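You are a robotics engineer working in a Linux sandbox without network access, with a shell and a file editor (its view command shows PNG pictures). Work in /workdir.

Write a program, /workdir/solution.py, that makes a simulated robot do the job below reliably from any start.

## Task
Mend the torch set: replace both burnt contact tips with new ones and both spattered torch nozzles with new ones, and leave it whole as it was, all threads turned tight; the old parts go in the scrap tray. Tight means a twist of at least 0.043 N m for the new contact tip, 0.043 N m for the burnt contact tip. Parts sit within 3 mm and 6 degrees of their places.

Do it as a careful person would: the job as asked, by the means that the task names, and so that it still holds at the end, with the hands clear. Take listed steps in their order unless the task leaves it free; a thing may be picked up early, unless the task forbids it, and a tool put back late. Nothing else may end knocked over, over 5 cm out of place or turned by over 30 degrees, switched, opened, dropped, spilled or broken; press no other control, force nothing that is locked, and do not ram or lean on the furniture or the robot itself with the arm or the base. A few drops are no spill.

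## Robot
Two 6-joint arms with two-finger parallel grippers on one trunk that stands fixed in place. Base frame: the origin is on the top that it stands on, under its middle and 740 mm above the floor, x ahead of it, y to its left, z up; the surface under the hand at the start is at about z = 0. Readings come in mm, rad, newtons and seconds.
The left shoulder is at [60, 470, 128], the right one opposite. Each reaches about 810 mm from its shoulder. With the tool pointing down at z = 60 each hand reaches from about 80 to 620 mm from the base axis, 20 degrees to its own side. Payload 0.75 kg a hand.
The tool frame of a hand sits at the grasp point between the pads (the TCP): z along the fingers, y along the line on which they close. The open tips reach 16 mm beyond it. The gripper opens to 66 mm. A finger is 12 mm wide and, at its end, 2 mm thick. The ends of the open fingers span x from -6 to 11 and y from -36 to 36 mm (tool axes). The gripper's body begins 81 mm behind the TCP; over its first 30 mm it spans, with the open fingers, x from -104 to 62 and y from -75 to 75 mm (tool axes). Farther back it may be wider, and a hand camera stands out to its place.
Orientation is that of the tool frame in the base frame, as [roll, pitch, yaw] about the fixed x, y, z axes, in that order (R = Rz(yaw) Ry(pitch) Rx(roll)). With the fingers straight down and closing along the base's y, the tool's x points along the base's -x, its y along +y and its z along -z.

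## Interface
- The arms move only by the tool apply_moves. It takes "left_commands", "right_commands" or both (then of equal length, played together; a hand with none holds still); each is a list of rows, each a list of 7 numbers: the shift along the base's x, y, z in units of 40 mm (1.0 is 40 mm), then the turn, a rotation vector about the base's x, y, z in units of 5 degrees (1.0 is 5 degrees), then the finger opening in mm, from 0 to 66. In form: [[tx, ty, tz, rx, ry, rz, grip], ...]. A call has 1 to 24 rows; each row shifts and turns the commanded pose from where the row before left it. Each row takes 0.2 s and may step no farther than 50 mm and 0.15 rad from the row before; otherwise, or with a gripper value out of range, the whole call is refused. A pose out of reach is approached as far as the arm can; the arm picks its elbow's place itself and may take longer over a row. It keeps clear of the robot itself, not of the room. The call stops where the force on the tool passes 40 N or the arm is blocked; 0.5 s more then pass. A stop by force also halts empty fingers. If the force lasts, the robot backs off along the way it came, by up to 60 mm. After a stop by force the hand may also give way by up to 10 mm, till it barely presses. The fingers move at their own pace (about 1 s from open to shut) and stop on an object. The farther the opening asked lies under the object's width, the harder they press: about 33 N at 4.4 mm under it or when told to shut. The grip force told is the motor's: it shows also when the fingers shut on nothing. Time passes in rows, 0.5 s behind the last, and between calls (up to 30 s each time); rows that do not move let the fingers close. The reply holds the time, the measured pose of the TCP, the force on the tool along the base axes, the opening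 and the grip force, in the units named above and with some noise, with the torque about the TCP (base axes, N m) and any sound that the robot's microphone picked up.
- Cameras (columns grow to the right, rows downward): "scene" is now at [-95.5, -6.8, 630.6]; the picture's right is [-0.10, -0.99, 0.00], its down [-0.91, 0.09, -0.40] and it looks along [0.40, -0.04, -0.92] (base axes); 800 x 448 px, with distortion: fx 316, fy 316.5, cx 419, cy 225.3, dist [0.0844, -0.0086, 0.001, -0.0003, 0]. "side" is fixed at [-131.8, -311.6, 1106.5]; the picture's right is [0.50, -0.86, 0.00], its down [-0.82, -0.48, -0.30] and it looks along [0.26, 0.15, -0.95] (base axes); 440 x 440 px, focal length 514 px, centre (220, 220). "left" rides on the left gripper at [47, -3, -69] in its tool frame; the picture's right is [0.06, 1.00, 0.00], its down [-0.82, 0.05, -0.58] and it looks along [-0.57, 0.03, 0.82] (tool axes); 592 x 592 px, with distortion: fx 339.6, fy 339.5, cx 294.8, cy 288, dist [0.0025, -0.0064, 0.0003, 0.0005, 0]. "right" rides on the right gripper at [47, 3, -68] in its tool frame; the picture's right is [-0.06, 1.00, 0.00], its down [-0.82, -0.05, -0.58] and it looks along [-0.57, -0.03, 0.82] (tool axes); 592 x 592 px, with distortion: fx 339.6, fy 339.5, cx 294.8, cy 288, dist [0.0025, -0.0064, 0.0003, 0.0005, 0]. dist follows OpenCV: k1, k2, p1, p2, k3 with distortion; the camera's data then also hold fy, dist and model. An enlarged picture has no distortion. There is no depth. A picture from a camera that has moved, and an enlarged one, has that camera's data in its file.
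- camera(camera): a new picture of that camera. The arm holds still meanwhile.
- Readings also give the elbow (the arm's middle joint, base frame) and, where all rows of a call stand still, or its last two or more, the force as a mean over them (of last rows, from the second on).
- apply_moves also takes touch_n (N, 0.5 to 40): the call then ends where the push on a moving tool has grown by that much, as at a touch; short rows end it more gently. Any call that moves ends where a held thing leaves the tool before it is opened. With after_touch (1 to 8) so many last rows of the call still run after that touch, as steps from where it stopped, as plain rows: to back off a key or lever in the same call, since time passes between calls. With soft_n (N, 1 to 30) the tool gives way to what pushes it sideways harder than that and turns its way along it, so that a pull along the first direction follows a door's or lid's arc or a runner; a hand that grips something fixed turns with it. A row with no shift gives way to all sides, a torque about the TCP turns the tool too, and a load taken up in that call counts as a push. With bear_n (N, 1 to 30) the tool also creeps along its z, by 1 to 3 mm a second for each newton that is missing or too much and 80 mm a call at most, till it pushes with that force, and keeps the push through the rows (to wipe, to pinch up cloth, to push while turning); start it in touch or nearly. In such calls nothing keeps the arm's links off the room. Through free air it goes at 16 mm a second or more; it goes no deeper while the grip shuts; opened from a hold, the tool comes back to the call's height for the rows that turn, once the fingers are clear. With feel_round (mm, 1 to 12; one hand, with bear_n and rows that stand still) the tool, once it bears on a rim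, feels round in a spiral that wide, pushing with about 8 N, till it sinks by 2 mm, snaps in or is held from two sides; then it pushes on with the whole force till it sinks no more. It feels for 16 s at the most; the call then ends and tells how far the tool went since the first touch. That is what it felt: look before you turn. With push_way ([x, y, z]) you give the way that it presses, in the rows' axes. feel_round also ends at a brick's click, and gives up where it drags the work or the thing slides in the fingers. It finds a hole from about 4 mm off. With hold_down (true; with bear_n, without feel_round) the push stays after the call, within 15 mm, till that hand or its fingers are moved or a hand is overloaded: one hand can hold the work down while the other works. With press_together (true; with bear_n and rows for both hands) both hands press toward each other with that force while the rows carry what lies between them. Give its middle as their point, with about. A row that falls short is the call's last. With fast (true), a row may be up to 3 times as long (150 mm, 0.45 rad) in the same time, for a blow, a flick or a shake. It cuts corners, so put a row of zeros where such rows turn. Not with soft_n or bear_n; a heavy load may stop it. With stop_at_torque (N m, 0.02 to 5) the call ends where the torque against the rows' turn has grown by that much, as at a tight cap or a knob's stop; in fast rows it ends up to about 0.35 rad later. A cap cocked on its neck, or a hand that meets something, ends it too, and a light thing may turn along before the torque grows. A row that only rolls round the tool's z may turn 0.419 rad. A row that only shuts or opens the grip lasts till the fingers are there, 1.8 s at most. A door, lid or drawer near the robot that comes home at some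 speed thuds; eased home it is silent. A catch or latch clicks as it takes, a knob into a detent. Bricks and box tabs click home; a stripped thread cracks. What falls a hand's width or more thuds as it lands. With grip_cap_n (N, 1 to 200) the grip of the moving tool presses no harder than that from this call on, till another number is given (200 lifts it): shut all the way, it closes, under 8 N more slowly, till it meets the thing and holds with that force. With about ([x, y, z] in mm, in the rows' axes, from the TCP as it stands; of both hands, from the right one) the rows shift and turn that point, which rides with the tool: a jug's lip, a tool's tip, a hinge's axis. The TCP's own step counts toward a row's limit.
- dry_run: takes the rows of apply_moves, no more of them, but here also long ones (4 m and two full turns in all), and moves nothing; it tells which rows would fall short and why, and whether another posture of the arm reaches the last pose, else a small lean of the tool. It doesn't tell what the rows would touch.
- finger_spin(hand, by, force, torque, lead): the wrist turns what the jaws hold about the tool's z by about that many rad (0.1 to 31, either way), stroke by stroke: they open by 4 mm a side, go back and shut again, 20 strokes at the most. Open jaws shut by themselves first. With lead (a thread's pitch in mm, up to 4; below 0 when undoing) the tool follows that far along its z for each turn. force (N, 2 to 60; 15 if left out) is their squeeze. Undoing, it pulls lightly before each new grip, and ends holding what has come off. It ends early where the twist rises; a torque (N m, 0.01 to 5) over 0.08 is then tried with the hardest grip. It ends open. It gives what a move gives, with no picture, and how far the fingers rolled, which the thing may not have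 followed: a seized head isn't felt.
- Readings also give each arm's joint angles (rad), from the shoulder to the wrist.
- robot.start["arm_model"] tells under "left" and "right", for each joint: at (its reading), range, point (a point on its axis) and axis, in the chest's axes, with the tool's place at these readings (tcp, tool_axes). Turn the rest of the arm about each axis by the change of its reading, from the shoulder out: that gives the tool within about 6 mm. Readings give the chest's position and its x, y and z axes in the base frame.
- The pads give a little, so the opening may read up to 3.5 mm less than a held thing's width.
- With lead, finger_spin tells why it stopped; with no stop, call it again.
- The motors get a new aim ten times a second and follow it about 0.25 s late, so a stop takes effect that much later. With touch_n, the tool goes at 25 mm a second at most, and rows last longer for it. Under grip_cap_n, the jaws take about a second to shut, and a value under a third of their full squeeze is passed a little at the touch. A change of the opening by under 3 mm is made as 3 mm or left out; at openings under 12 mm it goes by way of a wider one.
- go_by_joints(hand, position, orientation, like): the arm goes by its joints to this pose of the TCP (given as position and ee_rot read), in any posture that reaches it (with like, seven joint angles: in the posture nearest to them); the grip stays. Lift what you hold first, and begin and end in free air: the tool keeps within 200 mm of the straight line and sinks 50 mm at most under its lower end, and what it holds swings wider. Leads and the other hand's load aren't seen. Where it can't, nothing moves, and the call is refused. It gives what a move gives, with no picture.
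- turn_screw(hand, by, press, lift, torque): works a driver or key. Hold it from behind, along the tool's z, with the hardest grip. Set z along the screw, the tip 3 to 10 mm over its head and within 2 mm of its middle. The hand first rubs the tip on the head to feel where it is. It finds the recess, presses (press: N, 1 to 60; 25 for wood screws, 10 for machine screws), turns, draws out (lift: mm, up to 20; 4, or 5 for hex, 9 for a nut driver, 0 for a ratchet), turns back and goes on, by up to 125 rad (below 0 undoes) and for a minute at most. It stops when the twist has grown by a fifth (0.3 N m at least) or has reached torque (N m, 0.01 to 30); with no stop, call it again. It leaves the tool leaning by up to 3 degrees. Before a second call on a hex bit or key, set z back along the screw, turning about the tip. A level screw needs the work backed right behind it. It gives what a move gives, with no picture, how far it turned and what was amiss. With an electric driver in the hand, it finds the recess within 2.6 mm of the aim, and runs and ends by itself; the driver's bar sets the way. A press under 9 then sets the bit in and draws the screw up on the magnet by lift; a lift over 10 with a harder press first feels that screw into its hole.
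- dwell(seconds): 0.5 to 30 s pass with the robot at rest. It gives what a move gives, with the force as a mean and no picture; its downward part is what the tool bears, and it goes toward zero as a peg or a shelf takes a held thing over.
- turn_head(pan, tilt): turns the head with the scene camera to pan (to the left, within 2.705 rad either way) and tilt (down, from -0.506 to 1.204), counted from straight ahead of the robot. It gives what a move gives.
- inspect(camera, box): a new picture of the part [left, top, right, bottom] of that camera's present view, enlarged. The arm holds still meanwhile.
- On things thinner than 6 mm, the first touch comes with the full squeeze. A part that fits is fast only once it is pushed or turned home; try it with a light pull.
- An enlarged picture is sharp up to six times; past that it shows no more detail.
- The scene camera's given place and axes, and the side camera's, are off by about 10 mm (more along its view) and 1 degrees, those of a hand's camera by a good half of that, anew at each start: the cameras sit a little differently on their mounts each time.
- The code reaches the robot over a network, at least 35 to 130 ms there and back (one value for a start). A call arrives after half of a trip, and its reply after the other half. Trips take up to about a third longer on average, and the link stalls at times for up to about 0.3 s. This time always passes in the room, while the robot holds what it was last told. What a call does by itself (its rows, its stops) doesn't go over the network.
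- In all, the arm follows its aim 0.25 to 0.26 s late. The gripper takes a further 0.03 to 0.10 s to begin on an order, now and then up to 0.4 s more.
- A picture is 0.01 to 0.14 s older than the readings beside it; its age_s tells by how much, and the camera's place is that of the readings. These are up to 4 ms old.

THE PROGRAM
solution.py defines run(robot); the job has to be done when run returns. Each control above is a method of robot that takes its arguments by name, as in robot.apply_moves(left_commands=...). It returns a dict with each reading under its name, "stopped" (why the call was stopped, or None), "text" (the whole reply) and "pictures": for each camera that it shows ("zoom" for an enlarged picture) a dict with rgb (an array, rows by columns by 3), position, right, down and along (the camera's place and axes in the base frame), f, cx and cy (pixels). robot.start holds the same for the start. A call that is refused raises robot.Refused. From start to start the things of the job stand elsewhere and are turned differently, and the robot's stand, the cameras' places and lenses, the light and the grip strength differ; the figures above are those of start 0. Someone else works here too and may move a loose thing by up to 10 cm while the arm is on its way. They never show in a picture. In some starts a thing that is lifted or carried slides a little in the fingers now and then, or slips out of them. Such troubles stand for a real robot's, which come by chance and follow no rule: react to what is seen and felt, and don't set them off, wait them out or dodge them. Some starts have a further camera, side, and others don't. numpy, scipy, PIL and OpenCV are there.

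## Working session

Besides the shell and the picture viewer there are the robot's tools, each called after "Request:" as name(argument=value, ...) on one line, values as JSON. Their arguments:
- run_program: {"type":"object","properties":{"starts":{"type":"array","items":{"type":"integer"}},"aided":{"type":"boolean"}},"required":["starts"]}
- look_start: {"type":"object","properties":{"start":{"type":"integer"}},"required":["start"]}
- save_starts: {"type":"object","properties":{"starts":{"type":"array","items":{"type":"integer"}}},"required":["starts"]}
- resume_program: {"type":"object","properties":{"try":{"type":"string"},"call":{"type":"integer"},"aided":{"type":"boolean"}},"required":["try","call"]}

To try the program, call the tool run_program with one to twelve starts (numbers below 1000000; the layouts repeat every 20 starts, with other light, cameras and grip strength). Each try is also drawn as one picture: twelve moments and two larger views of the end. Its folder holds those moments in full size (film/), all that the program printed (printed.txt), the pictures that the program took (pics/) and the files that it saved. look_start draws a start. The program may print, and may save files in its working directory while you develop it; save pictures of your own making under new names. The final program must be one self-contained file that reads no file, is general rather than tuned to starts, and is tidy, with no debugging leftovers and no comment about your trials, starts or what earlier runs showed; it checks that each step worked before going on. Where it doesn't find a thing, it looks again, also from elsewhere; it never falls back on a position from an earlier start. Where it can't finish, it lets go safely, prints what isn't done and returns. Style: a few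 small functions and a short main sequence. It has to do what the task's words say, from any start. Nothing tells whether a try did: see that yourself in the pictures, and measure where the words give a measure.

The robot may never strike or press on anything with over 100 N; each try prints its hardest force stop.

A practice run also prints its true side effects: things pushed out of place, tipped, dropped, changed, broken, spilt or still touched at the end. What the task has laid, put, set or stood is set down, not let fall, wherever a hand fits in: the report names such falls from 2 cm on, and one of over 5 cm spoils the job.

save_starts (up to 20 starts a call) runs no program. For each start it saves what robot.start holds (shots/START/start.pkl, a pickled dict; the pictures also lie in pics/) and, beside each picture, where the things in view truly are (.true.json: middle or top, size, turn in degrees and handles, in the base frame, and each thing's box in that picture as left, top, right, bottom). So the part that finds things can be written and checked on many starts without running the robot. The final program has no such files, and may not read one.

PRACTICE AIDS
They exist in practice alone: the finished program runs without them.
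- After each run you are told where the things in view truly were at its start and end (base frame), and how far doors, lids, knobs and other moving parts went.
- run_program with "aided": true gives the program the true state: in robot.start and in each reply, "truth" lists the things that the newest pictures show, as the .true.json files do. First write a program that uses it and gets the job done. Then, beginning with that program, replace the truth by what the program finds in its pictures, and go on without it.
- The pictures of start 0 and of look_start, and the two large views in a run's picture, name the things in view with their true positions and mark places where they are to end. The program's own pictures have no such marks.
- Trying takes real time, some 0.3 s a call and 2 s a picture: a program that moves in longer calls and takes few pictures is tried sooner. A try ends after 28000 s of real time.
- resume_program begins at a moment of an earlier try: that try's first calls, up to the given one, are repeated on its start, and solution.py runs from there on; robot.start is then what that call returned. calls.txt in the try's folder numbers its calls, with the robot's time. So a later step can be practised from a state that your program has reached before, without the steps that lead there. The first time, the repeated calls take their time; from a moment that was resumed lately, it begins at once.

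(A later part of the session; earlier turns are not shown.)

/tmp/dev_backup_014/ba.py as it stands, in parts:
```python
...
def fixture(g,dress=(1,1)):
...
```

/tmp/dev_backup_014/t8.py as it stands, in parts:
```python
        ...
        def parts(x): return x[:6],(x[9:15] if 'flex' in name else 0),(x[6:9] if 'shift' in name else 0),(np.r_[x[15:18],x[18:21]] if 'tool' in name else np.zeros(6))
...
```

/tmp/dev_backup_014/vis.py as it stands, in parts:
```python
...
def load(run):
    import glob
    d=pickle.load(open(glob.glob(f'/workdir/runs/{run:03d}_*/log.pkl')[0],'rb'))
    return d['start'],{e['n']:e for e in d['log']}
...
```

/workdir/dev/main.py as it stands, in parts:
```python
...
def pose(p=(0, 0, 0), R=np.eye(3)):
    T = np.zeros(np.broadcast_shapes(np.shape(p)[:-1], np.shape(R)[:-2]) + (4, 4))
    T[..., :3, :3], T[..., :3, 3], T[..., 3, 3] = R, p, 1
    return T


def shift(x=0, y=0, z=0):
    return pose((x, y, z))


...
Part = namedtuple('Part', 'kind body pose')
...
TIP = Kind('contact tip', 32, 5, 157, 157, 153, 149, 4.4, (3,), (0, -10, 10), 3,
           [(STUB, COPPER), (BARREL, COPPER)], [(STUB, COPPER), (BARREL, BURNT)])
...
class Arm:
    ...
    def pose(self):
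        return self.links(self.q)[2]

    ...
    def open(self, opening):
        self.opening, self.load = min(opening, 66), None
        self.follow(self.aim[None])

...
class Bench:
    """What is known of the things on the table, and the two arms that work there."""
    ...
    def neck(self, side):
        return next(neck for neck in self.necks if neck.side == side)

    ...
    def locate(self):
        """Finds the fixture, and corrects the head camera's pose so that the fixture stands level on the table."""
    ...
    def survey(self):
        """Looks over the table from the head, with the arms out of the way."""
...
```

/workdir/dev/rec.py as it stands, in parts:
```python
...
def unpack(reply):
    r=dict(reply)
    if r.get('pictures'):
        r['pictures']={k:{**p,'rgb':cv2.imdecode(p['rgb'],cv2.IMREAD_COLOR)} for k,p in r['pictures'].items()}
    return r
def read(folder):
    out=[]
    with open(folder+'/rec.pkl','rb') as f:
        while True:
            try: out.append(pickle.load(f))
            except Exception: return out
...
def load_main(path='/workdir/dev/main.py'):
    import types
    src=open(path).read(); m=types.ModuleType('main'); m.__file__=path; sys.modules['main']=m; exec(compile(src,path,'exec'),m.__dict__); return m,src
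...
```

```bash
cd /workdir; awk '$2>560 && $2<700' runs/030_start308/calls.txt | awk '{printf "%s:%s:%s  ", $1,$2,$4} END {print ""}'; ls runs/030_start308/pics | grep png | tr '\n' ' '; cat dev/rec.py; cat dev/show.py
```

```text
358:561.2:apply_moves  359:562.1:apply_moves  360:562.8:go_by_joints  361:564.4:apply_moves  362:565.4:apply_moves  363:566.4:apply_moves  364:568.7:apply_moves  365:574.2:apply_moves  366:575.5:apply_moves  367:576.3:go_by_joints  368:577.7:apply_moves  369:577.7:inspect  370:577.9:camera  371:578.1:camera  372:578.6:inspect  373:578.8:inspect  374:579.0:inspect  375:579.6:inspect  376:579.9:inspect  377:581.4:apply_moves  378:583.3:apply_moves  379:584.0:go_by_joints  380:586.5:apply_moves  381:586.5:inspect  382:587.8:apply_moves  383:589.4:apply_moves  384:590.7:apply_moves  385:592.1:apply_moves  386:593.5:apply_moves  387:594.8:apply_moves  388:596.2:apply_moves  389:598.0:apply_moves  390:598.8:go_by_joints  391:600.4:dwell  392:602.2:apply_moves  393:604.5:apply_moves  394:607.0:apply_moves  395:608.4:apply_moves  396:609.2:go_by_joints  397:610.6:apply_moves  398:610.6:camera  399:610.8:camera  400:611.3:inspect  401:611.5:inspect  402:612.3:inspect  403:612.5:inspect  404:612.6:camera  405:612.8:camera  406:613.3:inspect  407:613.5:inspect  408:614.0:inspect  409:614.2:inspect  410:615.8:apply_moves  411:617.6:apply_moves  412:618.4:go_by_joints  413:620.8:apply_moves  414:620.8:inspect  415:622.6:apply_moves  416:624.2:apply_moves  417:625.6:apply_moves  418:626.9:apply_moves  419:628.3:apply_moves  420:630.1:apply_moves  421:630.9:go_by_joints  422:632.7:dwell  423:633.7:apply_moves  424:636.0:apply_moves  425:638.4:apply_moves  426:639.8:apply_moves  427:640.6:go_by_joints  428:642.0:apply_moves  429:642.0:camera  430:642.2:camera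  431:642.7:inspect  432:642.9:inspect  433:643.5:inspect  434:643.7:inspect  435:643.8:camera  436:644.0:camera  437:644.5:inspect  438:644.6:inspect  439:645.2:inspect  440:645.4:inspect  441:647.0:apply_moves  442:648.8:apply_moves  443:649.6:go_by_joints  444:652.2:apply_moves  445:652.2:inspect  446:653.3:apply_moves  447:654.9:apply_moves  448:656.2:apply_moves  449:657.6:apply_moves  450:659.0:apply_moves  451:661.0:apply_moves  452:662.5:apply_moves  453:663.4:apply_moves  454:665.4:apply_moves  455:668.7:apply_moves  456:672.7:apply_moves  457:673.5:go_by_joints  458:675.6:apply_moves  459:681.1:apply_moves  460:683.2:apply_moves  461:684.0:go_by_joints  462:685.4:apply_moves  463:685.4:camera  464:686.9:apply_moves  465:688.3:apply_moves  466:689.6:apply_moves  467:691.0:apply_moves  468:692.4:apply_moves  469:693.8:apply_moves  470:693.8:inspect  471:693.9:inspect  472:695.4:apply_moves  473:696.7:apply_moves  474:696.8:inspect  475:696.9:inspect  476:698.7:apply_moves  
000_left.png 000_right.png 000_scene.png 000_side.png 005_scene.png 006_zoom.png 007_scene.png 008_scene.png 009_zoom.png 010_zoom.png 011_zoom.png 012_zoom.png 018_left.png 019_left.png 024_left.png 029_left.png 039_right.png 040_right.png 045_right.png 050_right.png 060_left.png 078_scene.png 100_scene.png 101_scene.png 102_zoom.png 103_zoom.png 104_zoom.png 105_zoom.png 111_left.png 123_scene.png 144_scene.png 145_scene.png 146_zoom.png 147_zoom.png 148_zoom.png 149_zoom.png 154_right.png 193_left.png 204_scene.png 224_scene.png 225_scene.png 226_zoom.png 227_zoom.png 228_zoom.png 229_zoom.png 234_left.png 268_left.png 280_scene.png 299_scene.png 300_scene.png 301_zoom.png 302_zoom.png 303_zoom.png 304_zoom.png 305_scene.png 306_scene.png 307_zoom.png 308_zoom.png 309_zoom.png 310_zoom.png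 311_zoom.png 316_zoom.png 332_left.png 337_zoom.png 338_zoom.png 341_zoom.png 342_zoom.png 367_right.png 412_zoom.png 413_scene.png 414_scene.png 415_zoom.png 416_zoom.png 417_zoom.png 418_zoom.png 419_zoom.png 424_zoom.png 442_scene.png 443_scene.png 444_zoom.png 445_zoom.png 446_zoom.png 447_zoom.png 448_scene.png 449_scene.png 450_zoom.png 451_zoom.png 452_zoom.png 453_zoom.png 458_zoom.png 473_scene.png 474_scene.png 475_zoom.png 476_zoom.png 477_zoom.png 478_zoom.png 479_scene.png 480_scene.png 481_zoom.png 482_zoom.png 483_zoom.png 484_zoom.png 489_zoom.png 508_left.png 515_zoom.png 516_zoom.png 519_zoom.png 520_zoom.png 545_left.png 588_zoom.png 589_scene.png 590_scene.png 591_zoom.png 592_zoom.png 593_zoom.png 600_zoom.png 617_left.png 621_zoom.png 622_zoom.png 645_right.png 660_zoom.png 661_scene.png 662_scene.png 663_zoom.png 664_zoom.png 671_zoom.png 685_left.png 690_zoom.png 691_zoom.png 721_left.png 735_zoom.png """Development wrapper: records calls, logs the program's steps to log.txt, can replay an earlier try up to a call."""
import sys, pickle, time, traceback, functools, io, contextlib, os
import numpy as np, cv2
np.set_printoptions(precision=1, suppress=True, linewidth=220)
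class Done(BaseException): pass
def pack(reply):
    r=dict(reply)
    if r.get('pictures'):
        r['pictures']={k:{**p,'rgb':cv2.imencode('.png',np.asarray(p['rgb']),[cv2.IMWRITE_PNG_COMPRESSION,1])[1]} for k,p in r['pictures'].items()}
    return r
def unpack(reply):
    r=dict(reply)
    if r.get('pictures'):
        r['pictures']={k:{**p,'rgb':cv2.imdecode(p['rgb'],cv2.IMREAD_COLOR)} for k,p in r['pictures'].items()}
    return r
def read(folder):
    out=[]
    with open(folder+'/rec.pkl','rb') as f:
        while True:
            try: out.append(pickle.load(f))
            except Exception: return out
class Refused(Exception): pass
class Recorder:
    def __init__(s,robot,replay=None,upto=0,out='.'):
        s.robot=robot; s.n=0; s.Refused=robot.Refused if robot else Refused; s.old=read(replay) if replay else None; s.upto=upto
        s.start=unpack(s.old[0][2]) if replay else robot.start
        s.f=open(out+'/rec.pkl','wb') if robot else None; s.logf=open(out+'/log.txt','w'); s.t=0; s.truth={}; s.depth=0; s.last=s.start
        if s.f: pickle.dump(('start',{},pack(s.start)),s.f)
    def log(s,*a): print(s.n,f't{s.t:.0f}',' '*s.depth,*a,file=s.logf,flush=True)
    def __getattr__(s,name):
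        def call(**k):
            if s.old and s.n<s.upto:
                if s.n+1>=len(s.old): raise Done
                nm,kk,r=s.old[s.n+1]
                if nm!=name: s.log('DIVERGED',nm,name); raise Done
                s.n+=1
                if s.f: pickle.dump((nm,kk,r),s.f)
                if 'refused' in r: raise s.Refused(r['refused'])
                r=unpack(r)
            else:
                if not s.robot: raise Done
                try: r=getattr(s.robot,name)(**k)
                except s.Refused as e:
                    s.n+=1; pickle.dump((name,k,{'refused':str(e)}),s.f); s.log('REFUSED',name,e); raise
                s.n+=1; pickle.dump((name,k,pack(r)),s.f); s.f.flush()
            s.t=r.get('time',s.t); s.last=r
            if r.get('stopped'): s.log('STOP',r['stopped'][:200])
            for l in r.get('text','').split('\n'):
                if 'heard' in l or 'sound' in l or 'fell short' in l: s.log('TEXT',l[:150])
            return r
        return call
def dv(m,a,b):
    v=m.untwist(m.inv(a)@b); return np.r_[v[:3],np.degrees(v[3:])]
def instrument(m,R):
    def wrap(owner,name,show=None,enter=None):
        f=getattr(owner,name,None)
        if f is None: return
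        @functools.wraps(f)
        def g(*a,**k):
            if enter: R.log('>',name,enter(*a,**k)); R.depth+=1
            try: r=f(*a,**k)
            except m.Trouble as e:
                if not getattr(e,'seen',0): R.log('TROUBLE',name,e); e.seen=1
                raise
            finally:
                if enter: R.depth-=1
            if show:
                t=show(r,*a,**k)
                if t is not None: R.log(name,t)
            return r
        setattr(owner,name,g)
    P=lambda T:T[:3,3]
    wrap(m,'fit',lambda r,v,b,T,*a,**k:f'{r[1]:.2f} {dv(m,T,r[0])} at {P(r[0])}')
    wrap(m.Arm,'learn',lambda r,a,T:f'{a.side} err {a.error[:6]*1e3} {a.error[6:]} res {[round(float(m.apart(a.links(q)[2],T)),1) for q,T in a.sightings[-5:]]}')
    wrap(m.Arm,'glide',lambda r,a,T,*x,**k:f"{a.side[0]} {P(T)} miss {P(a.pose)-P(T)} {np.degrees(m.angle(a.pose,T)):.1f} dq {((a.q-a.joints(T))*1e3).round()} F {a.reading('contact_force')}")
    wrap(m.Arm,'roll',lambda r,a,x,*y,**k:f"{x:.1f} q6 {a.q[5]:.2f} p {P(a.pose)} Tz {a.reading('ft_torque')[2]} F {a.reading('contact_force')} w {a.reading('width')}")
    wrap(m.Arm,'shut',lambda r,a,*x,**k:f"w {a.reading('width')} f {a.reading('gripper_force')} p {P(a.pose)}")
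    wrap(m.Arm,'travel',None,lambda a,T,*x,**k:f'{a.side} {P(T)} z {T[:3,2].round(1)} q {a.joints(T)}')
    wrap(m,'plan',lambda r,*a,**k:'none' if r.arm is None else f'room {r.room:.1f} {r.arm.side} {P(r.part.pose)} toolz {(r.part.pose@r.grasp.tool)[:3,2]} w {r.grasp.width} o {r.grasp.opening:.0f} skew {np.degrees(m.angle(r.grasp.tool,r.grasp.held)):.0f} cost {r.grasp.cost:.1f}')
    wrap(m,'watch',lambda r,b,a,n:f'{P(r)-P(n.pose)} lean {np.degrees(r[:2,2])}')
    wrap(m.Bench,'check',lambda r,b,n,kind,body:f'{n.side} {kind.name} {"new" if body is kind.new else "old"} {r and round(n.parts[-1].pose[2,3],1)}')
    wrap(m.Bench,'survey',lambda r,b,*a,**k:f"tray {None if b.tray is None else P(b.tray)} holder {None if b.holder is None else P(b.holder)} leaflet {b.leaflet and P(b.leaflet[0])} "+' '.join(f'{p.kind.name[0]}{P(p.pose)}{p.pose[:3,2]}' for p in b.loose),lambda *a,**k:'')
    for n in('scrap','renew'): wrap(m,n,None,lambda b,neck,kind:f'{getattr(neck,"side",neck)} {kind.name}')
    for n in('prepare','pick','grab','put_on','discard','lay_aside','unscrew','tighten','push_home','free_hands','line_up'): wrap(m,n,None,lambda *a,**k:'')
    for n in('locate','calibrate','search'): wrap(m.Bench,n,None,lambda *a,**k:'')
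def load_main(path='/workdir/dev/main.py'):
    import types
    src=open(path).read(); m=types.ModuleType('main'); m.__file__=path; sys.modules['main']=m; exec(compile(src,path,'exec'),m.__dict__); return m,src
def go(robot,entry=None,replay=None,upto=0,out='.',path='/workdir/dev/main.py'):
    m,src=load_main(path); R=Recorder(robot,replay,upto,out); instrument(m,R); t0=time.time()
    import harvest; harvest.hook(m,R,out)
    if robot: open(out+'/main_copy.py','w').write(src)
    try: (entry or (lambda m,R:m.run(R)))(m,R)
    except Done: pass
    except Exception as e:
        R.log(traceback.format_exc()); print('CRASH',repr(e)[:150])
    R.log('END real',round(time.time()-t0))
    return m,R
"""replay a try and draw the fits made at the given call numbers"""
import rec,sys,numpy as np,cv2,glob,os
from vis import save,tile
def show(folder,ns,size=300,path=None,pick=None,cols=4):
    ims=[]
    def entry(m,R):
        f=m.fit
        def fit(views,body,T,*a,**k):
            r=f(views,body,T,*a,**k)
            if R.n in ns and (pick is None or pick(body)):
                for v in views:
                    im=np.clip(255*(v.rgb/255)**.75,0,255).astype(np.uint8); uv=v.project(np.vstack([c for c,_ in m.placed(r[0],body)]))
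                    lo=np.maximum(uv.min(0)-25,0); hi=np.minimum(uv.max(0)+25,im.shape[1::-1]); c=(lo+hi)/2; h=max(hi-lo)/2
                    sc=size/(2*h); M=np.array([[sc,0,size/2-sc*c[0]],[0,sc,size/2-sc*c[1]]]); out=cv2.warpAffine(im,M,(size,size),flags=cv2.INTER_CUBIC)
                    p,n,t=m.outline(v,body,r[0])
                    for u in v.project(m.moved(r[0],p))@M[:,:2].T+M[:,2]: cv2.circle(out,tuple(np.int32(u+.5)),1,(0,255,0),-1)
                    cv2.putText(out,f'{R.n} {r[1]:.2f}',(3,14),0,.5,(255,255,0),1); ims.append(out)
            if R.n>max(ns): raise rec.Done
            return r
        m.fit=fit; m.run(R)
    rec.go(None,entry,folder,10**6,'/workdir/dev/tmp',path or folder+'/main_copy.py')
    save(tile(ims,min(cols,len(ims))))
if __name__=='__main__':
    show(f'/workdir/runs/{sys.argv[1]}',[int(x) for x in sys.argv[2:]])
```

```bash
cd /workdir/dev; python3 - <<'E'
import cv2,numpy as np
d='/workdir/runs/030_start308/pics/'
ims=[]
for n in ('413_scene','424_zoom','442_scene','458_zoom','473_scene','489_zoom'):
    im=cv2.imread(d+n+'.png')
    if 'scene' in n: im=im[130:330,470:670]
    im=cv2.resize(im,(380,380),interpolation=cv2.INTER_CUBIC); cv2.putText(im,n,(4,16),0,.55,(0,255,255),1); ims.append(im)
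cv2.imwrite('m.png',np.vstack([np.hstack(ims[0::2]),np.hstack(ims[1::2])]))
E
cp /workdir/dev/main.py /workdir/dev/final_v1.py
printf "import sys\nsys.path.insert(0,'/workdir/dev')\nimport rec\ndef run(robot):\n    rec.go(robot)\n" > /workdir/solution.py
```

```text
(no output)
```

View /workdir/dev/m.png

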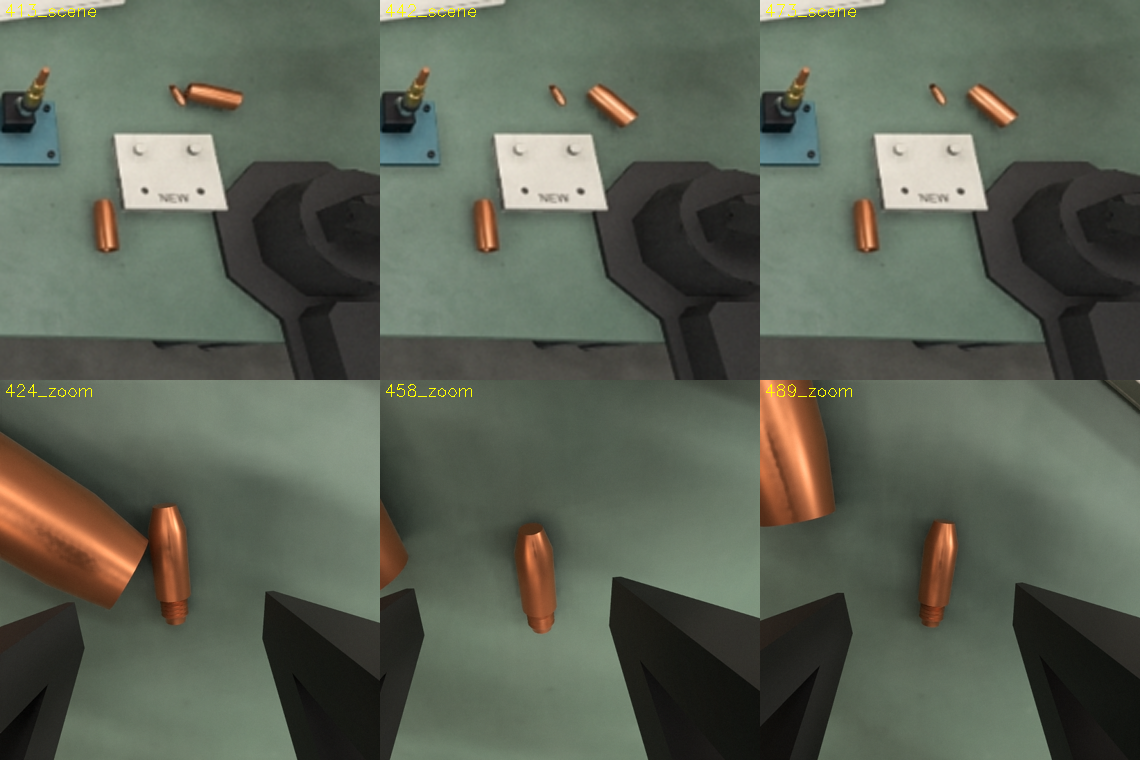

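Request:
run_program(starts=[308,328,348], aided=true)

```text
start 308: the program ran to its end; ended at 1018 s after 633 calls; force stops 0; side effects: none; picture: runs/031_start308/film.png
truly, at the start (base frame, mm): new contact tip middle [259.0, -353.0, 5.0], turned 22.0 degrees; new torch nozzle middle [75.0, -234.0, 13.0], turned 89.0 degrees; new contact tip middle [98.0, -179.0, 5.0], turned -86.0 degrees; new torch nozzle middle [253.0, -392.0, 13.0], turned 164.0 degrees; burnt contact tip middle [197.0, 15.0, 149.0], turned -90.0 degrees; burnt contact tip middle [197.0, -135.0, 149.0], turned -90.0 degrees; spattered torch nozzle middle [197.0, 15.0, 135.0], turned -90.0 degrees; spattered torch nozzle middle [197.0, -135.0, 135.0], turned -90.0 degrees; scrap tray top [176.0, 237.0, 4.0], turned -60.0 degrees; tripod work light middle [149.0, 856.0, -40.0], turned 90.0 degrees; scrap tray middle [176.0, 237.0, 15.0], turned -60.0 degrees; torch neck leaflet middle [469.0, -80.0, 133.0], turned -81.0 degrees
truly, at the end (base frame, mm): new contact tip middle [197.0, 15.0, 149.0], turned -162.0 degrees; new torch nozzle middle [197.0, -135.0, 135.0], turned -81.0 degrees; new contact tip middle [197.0, -135.0, 149.0], turned -46.0 degrees; new torch nozzle middle [197.0, 15.0, 135.0], turned 132.0 degrees; burnt contact tip middle [144.0, 216.0, 20.0], turned 132.0 degrees; burnt contact tip middle [182.0, 239.0, 20.0], turned 97.0 degrees; spattered torch nozzle middle [167.0, 177.0, 34.0], turned 0.0 degrees; spattered torch nozzle middle [225.0, 262.0, 34.0], turned -117.0 degrees; scrap tray top [176.0, 237.0, 4.0], turned -60.0 degrees; tripod work light middle [149.0, 856.0, -40.0], turned 90.0 degrees; scrap tray middle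 [176.0, 237.0, 15.0], turned -60.0 degrees

start 328: the program ran to its end; ended at 1045 s after 639 calls; force stops 0; side effects: none; picture: runs/031_start328/film.png
truly, at the start (base frame, mm): new contact tip middle [259.0, -353.0, 5.0], turned 22.0 degrees; new torch nozzle middle [75.0, -234.0, 13.0], turned 89.0 degrees; new contact tip middle [98.0, -179.0, 5.0], turned -86.0 degrees; new torch nozzle middle [253.0, -392.0, 13.0], turned 164.0 degrees; burnt contact tip middle [197.0, 15.0, 149.0], turned -90.0 degrees; burnt contact tip middle [197.0, -135.0, 149.0], turned -90.0 degrees; spattered torch nozzle middle [197.0, 15.0, 135.0], turned -90.0 degrees; spattered torch nozzle middle [197.0, -135.0, 135.0], turned -90.0 degrees; scrap tray top [176.0, 237.0, 4.0], turned -60.0 degrees; tripod work light middle [149.0, 856.0, -40.0], turned 90.0 degrees; scrap tray middle [176.0, 237.0, 15.0], turned -60.0 degrees
truly, at the end (base frame, mm): new contact tip middle [197.0, 15.0, 149.0], turned -148.0 degrees; new torch nozzle middle [197.0, -135.0, 135.0], turned -81.0 degrees; new contact tip middle [197.0, -135.0, 149.0], turned 160.0 degrees; new torch nozzle middle [197.0, 15.0, 135.0], turned 107.0 degrees; burnt contact tip middle [206.0, 200.0, 20.0], turned 52.0 degrees; burnt contact tip middle [146.0, 218.0, 20.0], turned 11.0 degrees; spattered torch nozzle middle [167.0, 179.0, 34.0], turned 0.0 degrees; spattered torch nozzle middle [222.0, 262.0, 34.0], turned -117.0 degrees; scrap tray top [176.0, 237.0, 4.0], turned -60.0 degrees; tripod work light middle [149.0, 856.0, -40.0], turned 90.0 degrees; scrap tray middle [176.0, 237.0, 15.0], turned -60.0 degrees

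start 348: the program ran to its end; ended at 1038 s after 644 calls; force stops 0; side effects: none; picture: runs/031_start348/film.png
truly, at the start (base frame, mm): new contact tip middle [259.0, -353.0, 5.0], turned 22.0 degrees; new torch nozzle middle [75.0, -234.0, 13.0], turned 89.0 degrees; new contact tip middle [98.0, -179.0, 5.0], turned -86.0 degrees; new torch nozzle middle [253.0, -392.0, 13.0], turned 164.0 degrees; burnt contact tip middle [197.0, 15.0, 149.0], turned -90.0 degrees; burnt contact tip middle [197.0, -135.0, 149.0], turned -90.0 degrees; spattered torch nozzle middle [197.0, 15.0, 135.0], turned -90.0 degrees; spattered torch nozzle middle [197.0, -135.0, 135.0], turned -90.0 degrees; scrap tray top [176.0, 237.0, 4.0], turned -60.0 degrees; torch neck leaflet middle [469.0, -80.0, 133.0], turned -81.0 degrees; tripod work light middle [149.0, 856.0, -40.0], turned 90.0 degrees; scrap tray middle [176.0, 237.0, 15.0], turned -60.0 degrees
truly, at the end (base frame, mm): new contact tip middle [197.0, 15.0, 149.0], turned -31.0 degrees; new torch nozzle middle [197.0, -135.0, 135.0], turned -80.0 degrees; new contact tip middle [197.0, -135.0, 149.0], turned -179.0 degrees; new torch nozzle middle [197.0, 15.0, 135.0], turned 132.0 degrees; burnt contact tip middle [161.0, 278.0, 20.0], turned 165.0 degrees; burnt contact tip middle [147.0, 217.0, 20.0], turned 16.0 degrees; spattered torch nozzle middle [168.0, 178.0, 34.0], turned 0.0 degrees; spattered torch nozzle middle [222.0, 259.0, 34.0], turned -117.0 degrees; scrap tray top [176.0, 237.0, 4.0], turned -60.0 degrees; tripod work light middle [149.0, 856.0, -40.0], turned 90.0 degrees; scrap tray middle [176.0, 237.0, 15.0], turned -60.0 degrees
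```

```bash
cd /workdir; for s in 308 328 348; do echo == $s; awk '/> renew left contact/,/> put_on/' runs/031_start$s/log.txt | grep -v "fit \|travel\|survey $" | cut -c1-210 | head -34; done; cat runs/030_start308/pics/458_zoom.json; cat runs/030_start308/pics/424_zoom.json
```

```text
== 308
371 t583  > renew left contact tip
376 t583   survey tray [194.4 224.9  -0. ] holder [ 158.8 -339.6   -0. ] leaflet [ 387.3 -110.4    0. ] n[  83.9 -248.8   12.1][ 1. -0.  0.] n[ 260.6 -407.9   12.4][ 0.3  1.  -0. ] c[ 266.4 -367.8    5.8][-0.9 
377 t583   > search 
377 t583   plan none
377 t583   plan room -7.8 right [ 266.4 -367.8    5.8] toolz [-0.  -0.2 -1. ] w 10 o 15 skew 0 cost 2.0
377 t583   plan none
377 t583   plan room 2.8 right [ 266.4 -367.8    5.8] toolz [-0.1 -0.  -1. ] w 32 o 42 skew 0 cost 0.6
377 t583   > pick 
381 t595     glide r [ 270.3 -363.1   62.5] miss [-0.2  0.6 -0.9] 0.1 dq [ 2.  4. -0.  1. -2.  2.] F [0.9, 0.6, 0.0]
382 t595    > grab 
384 t598     glide r [ 266.6 -364.5   30.8] miss [-0.5  0.3  0.6] 0.2 dq [ 2. -5.  2. -0. -1.  2.] F [-0.6, -0.3, -0.3]
385 t600     glide r [ 265.9 -364.8   16.4] miss [0.5 0.4 0.8] 0.2 dq [ 0. -3. -1.  0. -0. -1.] F [-1.5, -1.2, 0.8]
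386 t600     shut w 30.8 f 32.7 p [ 266.4 -364.2   17.3]
387 t602     glide r [ 265.9 -364.8   46.4] miss [-0.4 -0.1  0.8] 0.4 dq [-1. -6.  3.  2. -1.  3.] F [0.5, 0.2, -0.8]
387 t602   > lay_aside 
388 t606     glide r [ 265.5 -365.   212.7] miss [ 0.6  0.9 -0.1] 0.2 dq [-0.  3. -2.  3. -1.  1.] F [0.0, -0.1, -0.4]
391 t612     glide r [ 322.9 -298.4   51.9] miss [-1.  -0.1  0.9] 0.1 dq [ 3. -3.  0. -1.  5.  3.] F [0.0, -1.7, 0.0]
392 t614    glide r [ 322.  -298.4   47.6] miss [0.8 0.6 0.2] 0.2 dq [-1.  3. -4.  2.  2. -5.] F [0.8, 0.6, -0.4]
393 t616    glide r [ 322.1 -298.4   42.4] miss [-0.   0.5  0.5] 0.2 dq [ 0.  1. -4.  3.  5. -1.] F [0.3, 0.4, 0.9]
394 t617    glide r [ 322.3 -298.4   37.2] miss [-0.4 -0.2  0.3] 0.2 dq [ 0. -0. -1.  0.  4. -0.] F [-0.8, -0.3, -0.5]
395 t619    glide r [ 322.4 -298.4   32. ] miss [ 1.   0.4 -0.2] 0.2 dq [-2.  5. -6.  3.  4. -4.] F [0.9, 1.4, 0.0]
396 t620    glide r [ 322.6 -298.4   26.8] miss [ 0.6  0.8 -0.1] 0.2 dq [ 1.  1. -1.  0. -3. -3.] F [0.9, 1.1, 1.0]
397 t622    glide r [ 322.7 -298.4   21.6] miss [-0.2 -0.3  0.1] 0.3 dq [ 1.  1. -2. -3.  5.  4.] F [-0.7, -1.3, -1.2]
398 t624    glide r [ 322.9 -298.4   16.4] miss [0.7 0.7 1.4] 0.0 dq [ 1. -1. -5. -1.  6.  1.] F [-0.3, -1.4, 5.0]
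400 t628    glide r [ 323.5 -297.7   62.9] miss [ 0.8  0.6 -0.3] 0.2 dq [ 0.  2. -1. -0. -4. -1.] F [0.0, 0.3, -0.6]
401 t630    glide r [ 324.2 -297.   211. ] miss [-0.5  1.1  0.7] 0.2 dq [ 4. -2. -0. -0. -2.  3.] F [0.2, 0.2, 0.5]
404 t634    glide r [ 260. -470.  335.] miss [ 0.2 -0.3 -0.2] 0.2 dq [-5.  1. -0.  3.  1. -4.] F [0.8, -0.3, 0.4]
404 t634   > search 
404 t634   plan none
404 t634   plan room 4.4 right [ 320. -300.    5.] toolz [-0.  0. -1.] w 10 o 20 skew 0 cost 0.1
404 t634   > pick 
408 t641     glide r [ 320.1 -300.3   61.9] miss [ 0.5 -0.4  0.1] 0.2 dq [-4. -0. -0.  3. -0. -6.] F [0.9, 0.4, -0.5]
409 t641    > grab 
411 t644     glide r [ 316.5 -301.9   29.4] miss [ 1.7  1.  -0.1] 0.2 dq [-3.  5. -6.  5.  0. -7.] F [-1.0, -0.2, -0.5]
== 328
370 t593  > renew left contact tip
378 t593   survey tray [192.6 222.5  -0. ] holder [ 155.3 -342.    -0. ] leaflet [ 385.2 -116.1    0. ] n[  80.1 -250.6   12.3][ 1. -0.  0.] n[ 256.2 -410.7   12.3][ 0.3  1.  -0. ] c[ 262.  -370.8    5.5][-0.9 
379 t593   > search 
379 t593   plan none
379 t593   plan room -8.0 right [ 262.  -370.8    5.5] toolz [-0.  -0.2 -1. ] w 10 o 15 skew 0 cost 2.0
379 t593   plan none
379 t593   plan room 3.0 right [ 262.  -370.8    5.5] toolz [-0.1 -0.  -1. ] w 32 o 42 skew 0 cost 0.6
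379 t593   > pick 
383 t607     glide r [ 264.4 -366.5   62.3] miss [-0.2  1.9  1. ] 0.3 dq [ 5.  2. -5.  3.  6.  0.] F [2.0, 0.7, -0.3]
384 t607    > grab 
386 t610     glide r [ 262.2 -367.6   30.5] miss [0.1 1.2 1.3] 0.1 dq [ 6. -3. -3. -2.  4.  8.] F [0.0, -0.2, -0.1]
387 t612     glide r [ 262.2 -367.6   30.5] miss [-0.1  0.3  0.7] 0.1 dq [ 3. -2. -1. -2.  3.  5.] F [-1.5, -0.2, -1.1]
388 t614     glide r [ 261.7 -367.8   16.1] miss [0.7 0.1 0.8] 0.2 dq [-2. -2. -1.  2.  1. -6.] F [-1.1, -0.7, 1.1]
389 t614     shut w 30.9 f 32.9 p [ 262.4 -367.6   17. ]
390 t617     glide r [ 261.7 -367.8   46.1] miss [1.6 0.8 1. ] 0.4 dq [-2. -2. -3.  2. -3. -6.] F [-0.7, 0.1, -0.7]
390 t617   > lay_aside 
391 t621     glide r [ 263.3 -367.   212.4] miss [-0.6 -0.4  1.6] 0.3 dq [ 1. -6. -0. -1.  1.  4.] F [-0.5, -0.4, -0.4]
394 t626     glide r [ 321.6 -277.1   51.9] miss [-0.6 -0.5 -1.5] 0.2 dq [-0.  1.  4.  1. -5.  2.] F [1.0, 0.4, -1.1]
395 t628    glide r [ 321.1 -277.5   44.7] miss [-0.9 -0.3 -1.7] 0.2 dq [ 0.  3.  3.  1. -2. -0.] F [0.2, -1.2, -2.1]
396 t630    glide r [ 321.2 -277.5   39.1] miss [-0.1  0.2 -0.2] 0.1 dq [ 1.  2. -2. -0.  2.  1.] F [1.0, 0.1, -0.5]
397 t631    glide r [ 321.3 -277.4   33.4] miss [-0.2  0.1 -0.9] 0.4 dq [ 0.  5. -3.  1.  4. -5.] F [-1.3, -0.2, -1.2]
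398 t633    glide r [ 321.4 -277.3   27.7] miss [ 0.6  0.4 -0.9] 0.2 dq [-1.  5. -4.  1.  1. -2.] F [0.3, 0.9, -0.4]
399 t635    glide r [ 321.5 -277.2   22.1] miss [ 0.5  0.2 -1.7] 0.2 dq [-1.  7. -3.  1. -1.  1.] F [0.1, 0.4, 0.0]
400 t636    glide r [ 321.6 -277.1   16.4] miss [1.  0.6 1.1] 0.2 dq [-0. -0. -4. -0.  3. -2.] F [-0.5, -0.4, 2.4]
402 t640    glide r [ 322.7 -276.3   62.5] miss [0.1 0.5 1.3] 0.3 dq [ 2. -4.  1. -1. -2.  2.] F [0.9, 0.7, 0.1]
403 t642    glide r [ 322.9 -275.9  211. ] miss [-0.3 -0.6  0.6] 0.4 dq [-2. -5.  3.  2. -2. -8.] F [0.3, 0.8, 1.0]
406 t647    glide r [ 260. -470.  335.] miss [-0.4  0.3  1.2] 0.3 dq [ 1. -3. -2.  1. -0.  2.] F [0.2, 0.1, -0.1]
406 t647   > search 
406 t647   plan none
406 t647   plan room 4.4 right [ 320. -280.    5.] toolz [-0.  0. -1.] w 10 o 20 skew 0 cost 0.1
406 t647   > pick 
410 t654     glide r [ 320.3 -280.1   61.9] miss [ 0.1  0.5 -0.3] 0.2 dq [ 1.  3. -3.  0.  2.  1.] F [0.8, 0.8, -0.1]
411 t654    > grab 
413 t657     glide r [ 318.  -282.7   29.2] miss [ 1.   0.4 -0.8] 0.2 dq [-3.  4. -2.  3. -3. -2.] F [0.4, -0.7, -1.5]
== 348
381 t596  > renew left contact tip
386 t596   survey tray [179.  235.3  -0. ] holder [ 144.5 -329.1   -0. ] leaflet [372.5 -98.5   0. ] n[  69.9 -238.3   11.9][ 1. -0.  0.] n[ 246.9 -397.    12.5][ 0.3  1.  -0. ] c[ 252.6 -357.3    5.5][-0.9 -0.
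387 t596   > search 
387 t596   plan none
387 t596   plan room -8.3 right [ 252.6 -357.3    5.5] toolz [-0.  -0.2 -1. ] w 10 o 15 skew 0 cost 2.0
387 t596   plan none
387 t596   plan room 2.9 right [ 252.6 -357.3    5.5] toolz [-0.1 -0.  -1. ] w 32 o 42 skew 0 cost 0.6
387 t596   > pick 
391 t608     glide r [ 255.4 -352.9   62.2] miss [0.8 0.2 1.4] 0.2 dq [-1. -4. -2. -0.  2. -1.] F [1.3, 0.9, 1.2]
392 t608    > grab 
394 t611     glide r [ 252.7 -353.7   31.3] miss [1.  0.2 1.1] 0.3 dq [ 0. -3. -2. -2. -0. -1.] F [0.2, 1.2, -0.1]
395 t612     glide r [ 252.7 -353.7   31.3] miss [-0.4 -0.5 -0.4] 0.2 dq [-2.  0.  1.  1. -0. -5.] F [1.2, 0.9, 0.3]
396 t614     glide r [ 252.  -354.    16.9] miss [0.7 0.8 0.5] 0.2 dq [ 2. -0. -2. -1. -1.  0.] F [-0.1, 0.5, 0.6]
397 t616     shut w 30.7 f 32.6 p [ 253.1 -353.6   17.6]
398 t618     glide r [ 252.  -354.    46.9] miss [-0.5 -0.1  0.3] 0.2 dq [ 2. -2.  1. -2.  2. -0.] F [0.5, 1.1, -0.3]
398 t618   > lay_aside 
399 t621     glide r [ 251.5 -354.   212.7] miss [-1.  -0.8  0.4] 0.2 dq [ 1. -4.  2. -2.  2.  3.] F [-0.1, 0.3, 0.2]
402 t628     glide r [ 302.9 -258.4   51.9] miss [-0.2  1.1  0.3] 0.1 dq [ 4.  1. -2. -2.  0.  4.] F [-0.4, 0.8, -0.9]
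403 t630    glide r [ 302.7 -257.4   46.2] miss [0.3 0.8 0.4] 0.1 dq [ 1.  2. -4.  0.  3.  1.] F [1.4, 0.8, 0.8]
404 t631    glide r [ 302.7 -257.6   40.3] miss [-0.   0.2  0.5] 0.1 dq [ 1. -1. -1. -0.  2.  0.] F [1.2, 0.3, -0.6]
405 t633    glide r [ 302.8 -257.8   34.3] miss [ 1.  -0.2 -0.4] 0.1 dq [-3.  3. -3.  1.  1. -3.] F [0.2, 0.9, 0.3]
406 t634    glide r [ 302.8 -258.    28.3] miss [ 0.9  1.  -0.1] 0.1 dq [ 0.  3. -4.  0.  0.  0.] F [1.6, 1.5, 0.3]
407 t636    glide r [ 302.8 -258.2   22.4] miss [ 1.1  0.8 -0. ] 0.2 dq [ 0.  2. -3. -2. -2.  3.] F [2.0, 1.5, 0.2]
408 t637    glide r [ 302.9 -258.4   16.4] miss [1.  1.1 1.5] 0.1 dq [ 1. -0. -7. -1.  6.  1.] F [-0.5, 1.2, 5.3]
410 t642    glide r [ 303.7 -257.3   63.1] miss [-0.5 -0.3  0.3] 0.2 dq [ 1.  0. -1. -0.  5.  1.] F [0.4, -0.2, 0.0]
411 t644    glide r [ 303.2 -257.6  211. ] miss [-0.6 -0.1  1.9] 0.2 dq [ 2. -1. -5. -2.  7.  6.] F [0.9, -0.6, 0.0]
414 t649    glide r [ 260. -470.  335.] miss [ 0.1  0.7 -0.6] 0.3 dq [ 4.  2.  1. -0.  1.  7.] F [0.1, 0.7, -0.8]
414 t649   > search 
414 t649   plan none
414 t649   plan room 4.3 right [ 300. -260.    5.] toolz [-0.  0. -1.] w 10 o 20 skew 0 cost 0.1
414 t649   > pick 
418 t658     glide r [ 296.9 -254.5   61.9] miss [1.6 0.2 1.3] 0.2 dq [-2.  1. -6. -2.  4. -3.] F [0.5, 0.9, -0.3]
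419 t658    > grab 
421 t661     glide r [ 298.7 -252.2   28.1] miss [1.1 1.2 0.2] 0.2 dq [ 2.  3. -5. -3. -0.  2.] F [1.1, 0.4, 0.5]
{"position": [185.2, -377.0, 113.7], "right": [-0.2547, 0.967, -0.0032], "down": [0.6703, 0.1789, 0.7201], "along": [0.697, 0.1813, -0.6938], "f": 671.1, "cx": 225.4, "cy": 447.6, "age_s": 0.04}{"position": [215.6, -364.3, 130.0], "right": [-0.2855, 0.9583, 0.0086], "down": [0.7981, 0.2328, 0.5556], "along": [0.5305, 0.1655, -0.8314], "f": 655.5, "cx": 282.3, "cy": 466.5, "age_s": 0.04}
```

```bash
cd /workdir/dev; cat > t60.py <<'E'
import rec,sys,json,glob,os,pickle,numpy as np,cv2
m,_=rec.load_main()
d='/workdir/runs/030_start308/pics/'
def pic(n):
    f=glob.glob(d+f'{n:03d}_*.png')[0]; p=json.load(open(f[:-3]+'json')); p['rgb']=cv2.imread(f)[...,::-1].copy(); return p
start=rec.read('/workdir/runs/031_start308')[0][2]
class R: pass
R.start=rec.unpack(start)
b=m.Bench(R); queue=[]
b.rig.call=lambda *a,**k:None
def picture(*a,**k):
    n=queue.pop(0); print('pic',n); return pic(n)
b.rig.picture=picture
b.park=lambda *a:None
for arm in b.arms.values(): arm.cover=lambda:[]
queue+=[5,6]; b.locate(); print(b.fixture[:3,3])
f=m.fit_loose
def fl(v,p):
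    r=f(v,p); print('  fit',p.kind.name,p.pose[:3,3],p.pose[:3,2],'->',r[0][:3,3],r[0][:3,2],round(r[1],2)); return r
m.fit_loose=fl
for n in b.necks: n.parts[:]=[]
b.neck('right').parts.append(m.Part(m.TIP,m.TIP.new,b.neck('right').pose@m.shift(z=149)))
for q in ([413,414,415,416,417,418,419],[442,443,444,445,446,447],[448,449,450,451,452,453]):
    queue[:]=q
    try: b.survey()
    except IndexError: print('ran out')
    print([(p.kind.name,p.pose[:3,3],p.pose[:3,2]) for p in b.loose],queue)
ims=[cv2.resize(pic(n)['rgb'][...,::-1],(400,224)) for n in (415,416,417,418,419,450)]
cv2.imwrite('m.png',np.vstack([np.hstack(ims[:3]),np.hstack(ims[3:])]))
E
python3 t60.py
```

```text
pic 5
pic 6
[206. -75.  -0.]
pic 413
pic 414
pic 415
  fit nozzle [  81.9 -248.4   12.5] [ 1. -0.  0.] -> [  84.5 -249.5    9.8] [ 1. -0.  0.] 0.99
pic 416
  fit nozzle [ 265.7 -387.    12.5] [-0.2  1.   0. ] -> [ 260.6 -407.8   12.3] [0.3 1.  0. ] 0.97
pic 417
  fit contact tip [ 267.2 -367.4    5. ] [0.9 0.3 0. ] -> [ 267.1 -368.4    4.5] [-1.  -0.3  0.1] 0.83
  fit contact tip [ 260.9 -361.1   16. ] [0. 0. 1.] -> [ 255.8 -371.7   16.6] [0. 0. 1.] 0.25
[('nozzle', array([  83.9, -248.7,   12.1]), array([ 1., -0.,  0.])), ('nozzle', array([ 260.4, -407.6,   12.7]), array([0.3, 1. , 0. ])), ('contact tip', array([ 266.2, -367.5,    6. ]), array([-1. , -0.3,  0.1]))] [418, 419]
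pic 442
pic 443
pic 444
  fit nozzle [  81.9 -248.4   12.5] [ 1. -0.  0.] -> [  84.5 -249.6    9.7] [ 1. -0.  0.] 1.0
pic 445
  fit nozzle [ 250.7 -432.2   12.5] [0.8 0.6 0. ] -> [ 246.3 -428.3   12.4] [ 0.8  0.6 -0. ] 1.0
pic 446
  fit contact tip [ 267.2 -367.4    5. ] [0.9 0.3 0. ] -> [ 266.6 -368.3    4.3] [-0.9 -0.3  0. ] 0.93
[('nozzle', array([  83.9, -248.7,   12. ]), array([ 1., -0.,  0.])), ('nozzle', array([ 246.5, -428.6,   12.1]), array([ 0.8,  0.6, -0. ])), ('contact tip', array([ 266.4, -368.1,    4.7]), array([-0.9, -0.3,  0. ]))] [447]
pic 448
pic 449
pic 450
  fit nozzle [  81.9 -248.4   12.5] [ 1. -0.  0.] -> [  84.5 -249.5    9.9] [ 1. -0.  0.] 1.0
pic 451
  fit nozzle [ 250.7 -432.3   12.5] [0.8 0.6 0. ] -> [ 246.3 -428.2   12.5] [ 0.8  0.6 -0. ] 1.0
pic 452
  fit contact tip [ 267.2 -367.5    5. ] [0.9 0.3 0. ] -> [ 266.7 -368.4    4.2] [-1.  -0.3  0. ] 0.93
[('nozzle', array([  83.8, -248.6,   12.1]), array([ 1., -0.,  0.])), ('nozzle', array([ 246.5, -428.5,   12.1]), array([ 0.8,  0.6, -0. ])), ('contact tip', array([ 266.3, -367.9,    5. ]), array([-1. , -0.3,  0. ]))] [453]
```

View /workdir/dev/m.png

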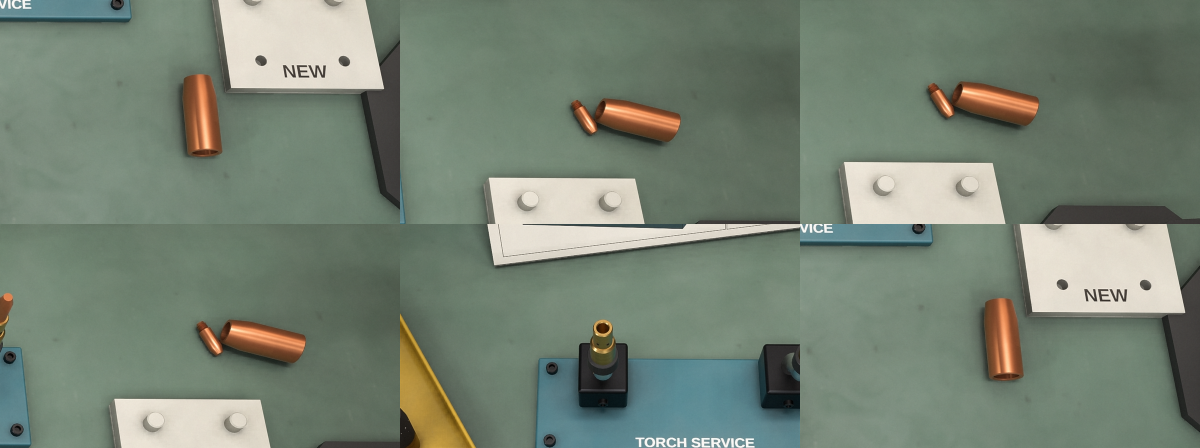

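```bash
cat > /workdir/solution.py <<'E'
def run(robot):
    s = robot.start
    for k in ('time','right_position','right_ee_rot','right_contact_force','right_ft_torque','right_width','right_joint angles','right_elbow','stopped'):
        print(k, s.get(k))
    r = robot.camera(camera='right')
    robot.camera(camera='scene')
    robot.inspect(camera='scene', box=[470,130,730,330])
    try: robot.camera(camera='side')
    except Exception as e: print(e)
E
```

```text
(no output)
```

Request:
resume_program(try="runs/030_start308", call=420, aided=true)

```text
start 308: the program ran to its end; ended at 630 s after 4 calls; force stops 2, the hardest at 47 N; side effects: none; picture: runs/032_start308/film.png
truly, at the start (base frame, mm): new contact tip middle [259.0, -353.0, 5.0], turned 22.0 degrees; new torch nozzle middle [75.0, -234.0, 13.0], turned 89.0 degrees; new contact tip middle [98.0, -179.0, 5.0], turned -86.0 degrees; new torch nozzle middle [253.0, -392.0, 13.0], turned 164.0 degrees; burnt contact tip middle [197.0, 15.0, 149.0], turned -90.0 degrees; burnt contact tip middle [197.0, -135.0, 149.0], turned -90.0 degrees; spattered torch nozzle middle [197.0, 15.0, 135.0], turned -90.0 degrees; spattered torch nozzle middle [197.0, -135.0, 135.0], turned -90.0 degrees; scrap tray top [176.0, 237.0, 4.0], turned -60.0 degrees; tripod work light middle [149.0, 856.0, -40.0], turned 90.0 degrees; scrap tray middle [176.0, 237.0, 15.0], turned -60.0 degrees; torch neck leaflet middle [469.0, -80.0, 133.0], turned -81.0 degrees
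truly, at the end (base frame, mm): new contact tip middle [260.0, -353.0, 5.0], turned 112.0 degrees; new torch nozzle middle [75.0, -234.0, 13.0], turned 89.0 degrees; new contact tip middle [197.0, -135.0, 149.0], turned -21.0 degrees; new torch nozzle middle [239.0, -413.0, 12.0], turned 128.0 degrees; burnt contact tip middle [160.0, 278.0, 20.0], turned 160.0 degrees; burnt contact tip middle [146.0, 219.0, 20.0], turned 5.0 degrees; spattered torch nozzle middle [167.0, 177.0, 34.0], turned -1.0 degrees; spattered torch nozzle middle [225.0, 261.0, 34.0], turned -116.0 degrees; scrap tray top [176.0, 237.0, 4.0], turned -60.0 degrees; torch neck leaflet middle [469.0, -80.0, 133.0], turned -81.0 degrees; tripod work light middle [149.0, 856.0, -40.0], turned 90.0 degrees; scrap tray middle [176.0, 237.0, 15.0], turned -60.0 degrees
time 630.1
right_position [253.2, -361.0, 18.3]
right_ee_rot [-3.135, 0.279, -2.779]
right_contact_force [1.5, 0.5, 3.1]
right_ft_torque [0.03, -0.04, 0.05]
right_width 19.4
right_joint angles [0.569, -0.307, 0.0, 2.71, -0.138, 0.471, 0.319]
right_elbow [30.9, -487.9, 432.0]
stopped stopped in row 5 (right hand): the force on the tool passed its limit at 47 N (the readings are from after the stop); the commanded pose is now the measured one
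```

```bash
cd /workdir/runs/032_start308; ls pics; python3 - <<'E'
import cv2,glob,numpy as np
fs=sorted(glob.glob('pics/*.png'))[-4:]; print(fs)
ims=[cv2.imread(f) for f in fs]
ims=[cv2.resize(i,(int(i.shape[1]*440/i.shape[0]),440)) for i in ims]
a=np.hstack(ims[:2]); b=np.hstack(ims[2:]); w=max(a.shape[1],b.shape[1])
P=lambda x:np.pad(x,((0,0),(0,w-x.shape[1]),(0,0)))
cv2.imwrite('/workdir/dev/m.png',np.vstack([P(a),P(b)]))
E
```

```text
471_right.json
471_right.png
472_scene.json
472_scene.png
473_zoom.json
473_zoom.png
474_side.json
474_side.png
['pics/471_right.png', 'pics/472_scene.png', 'pics/473_zoom.png', 'pics/474_side.png']
```

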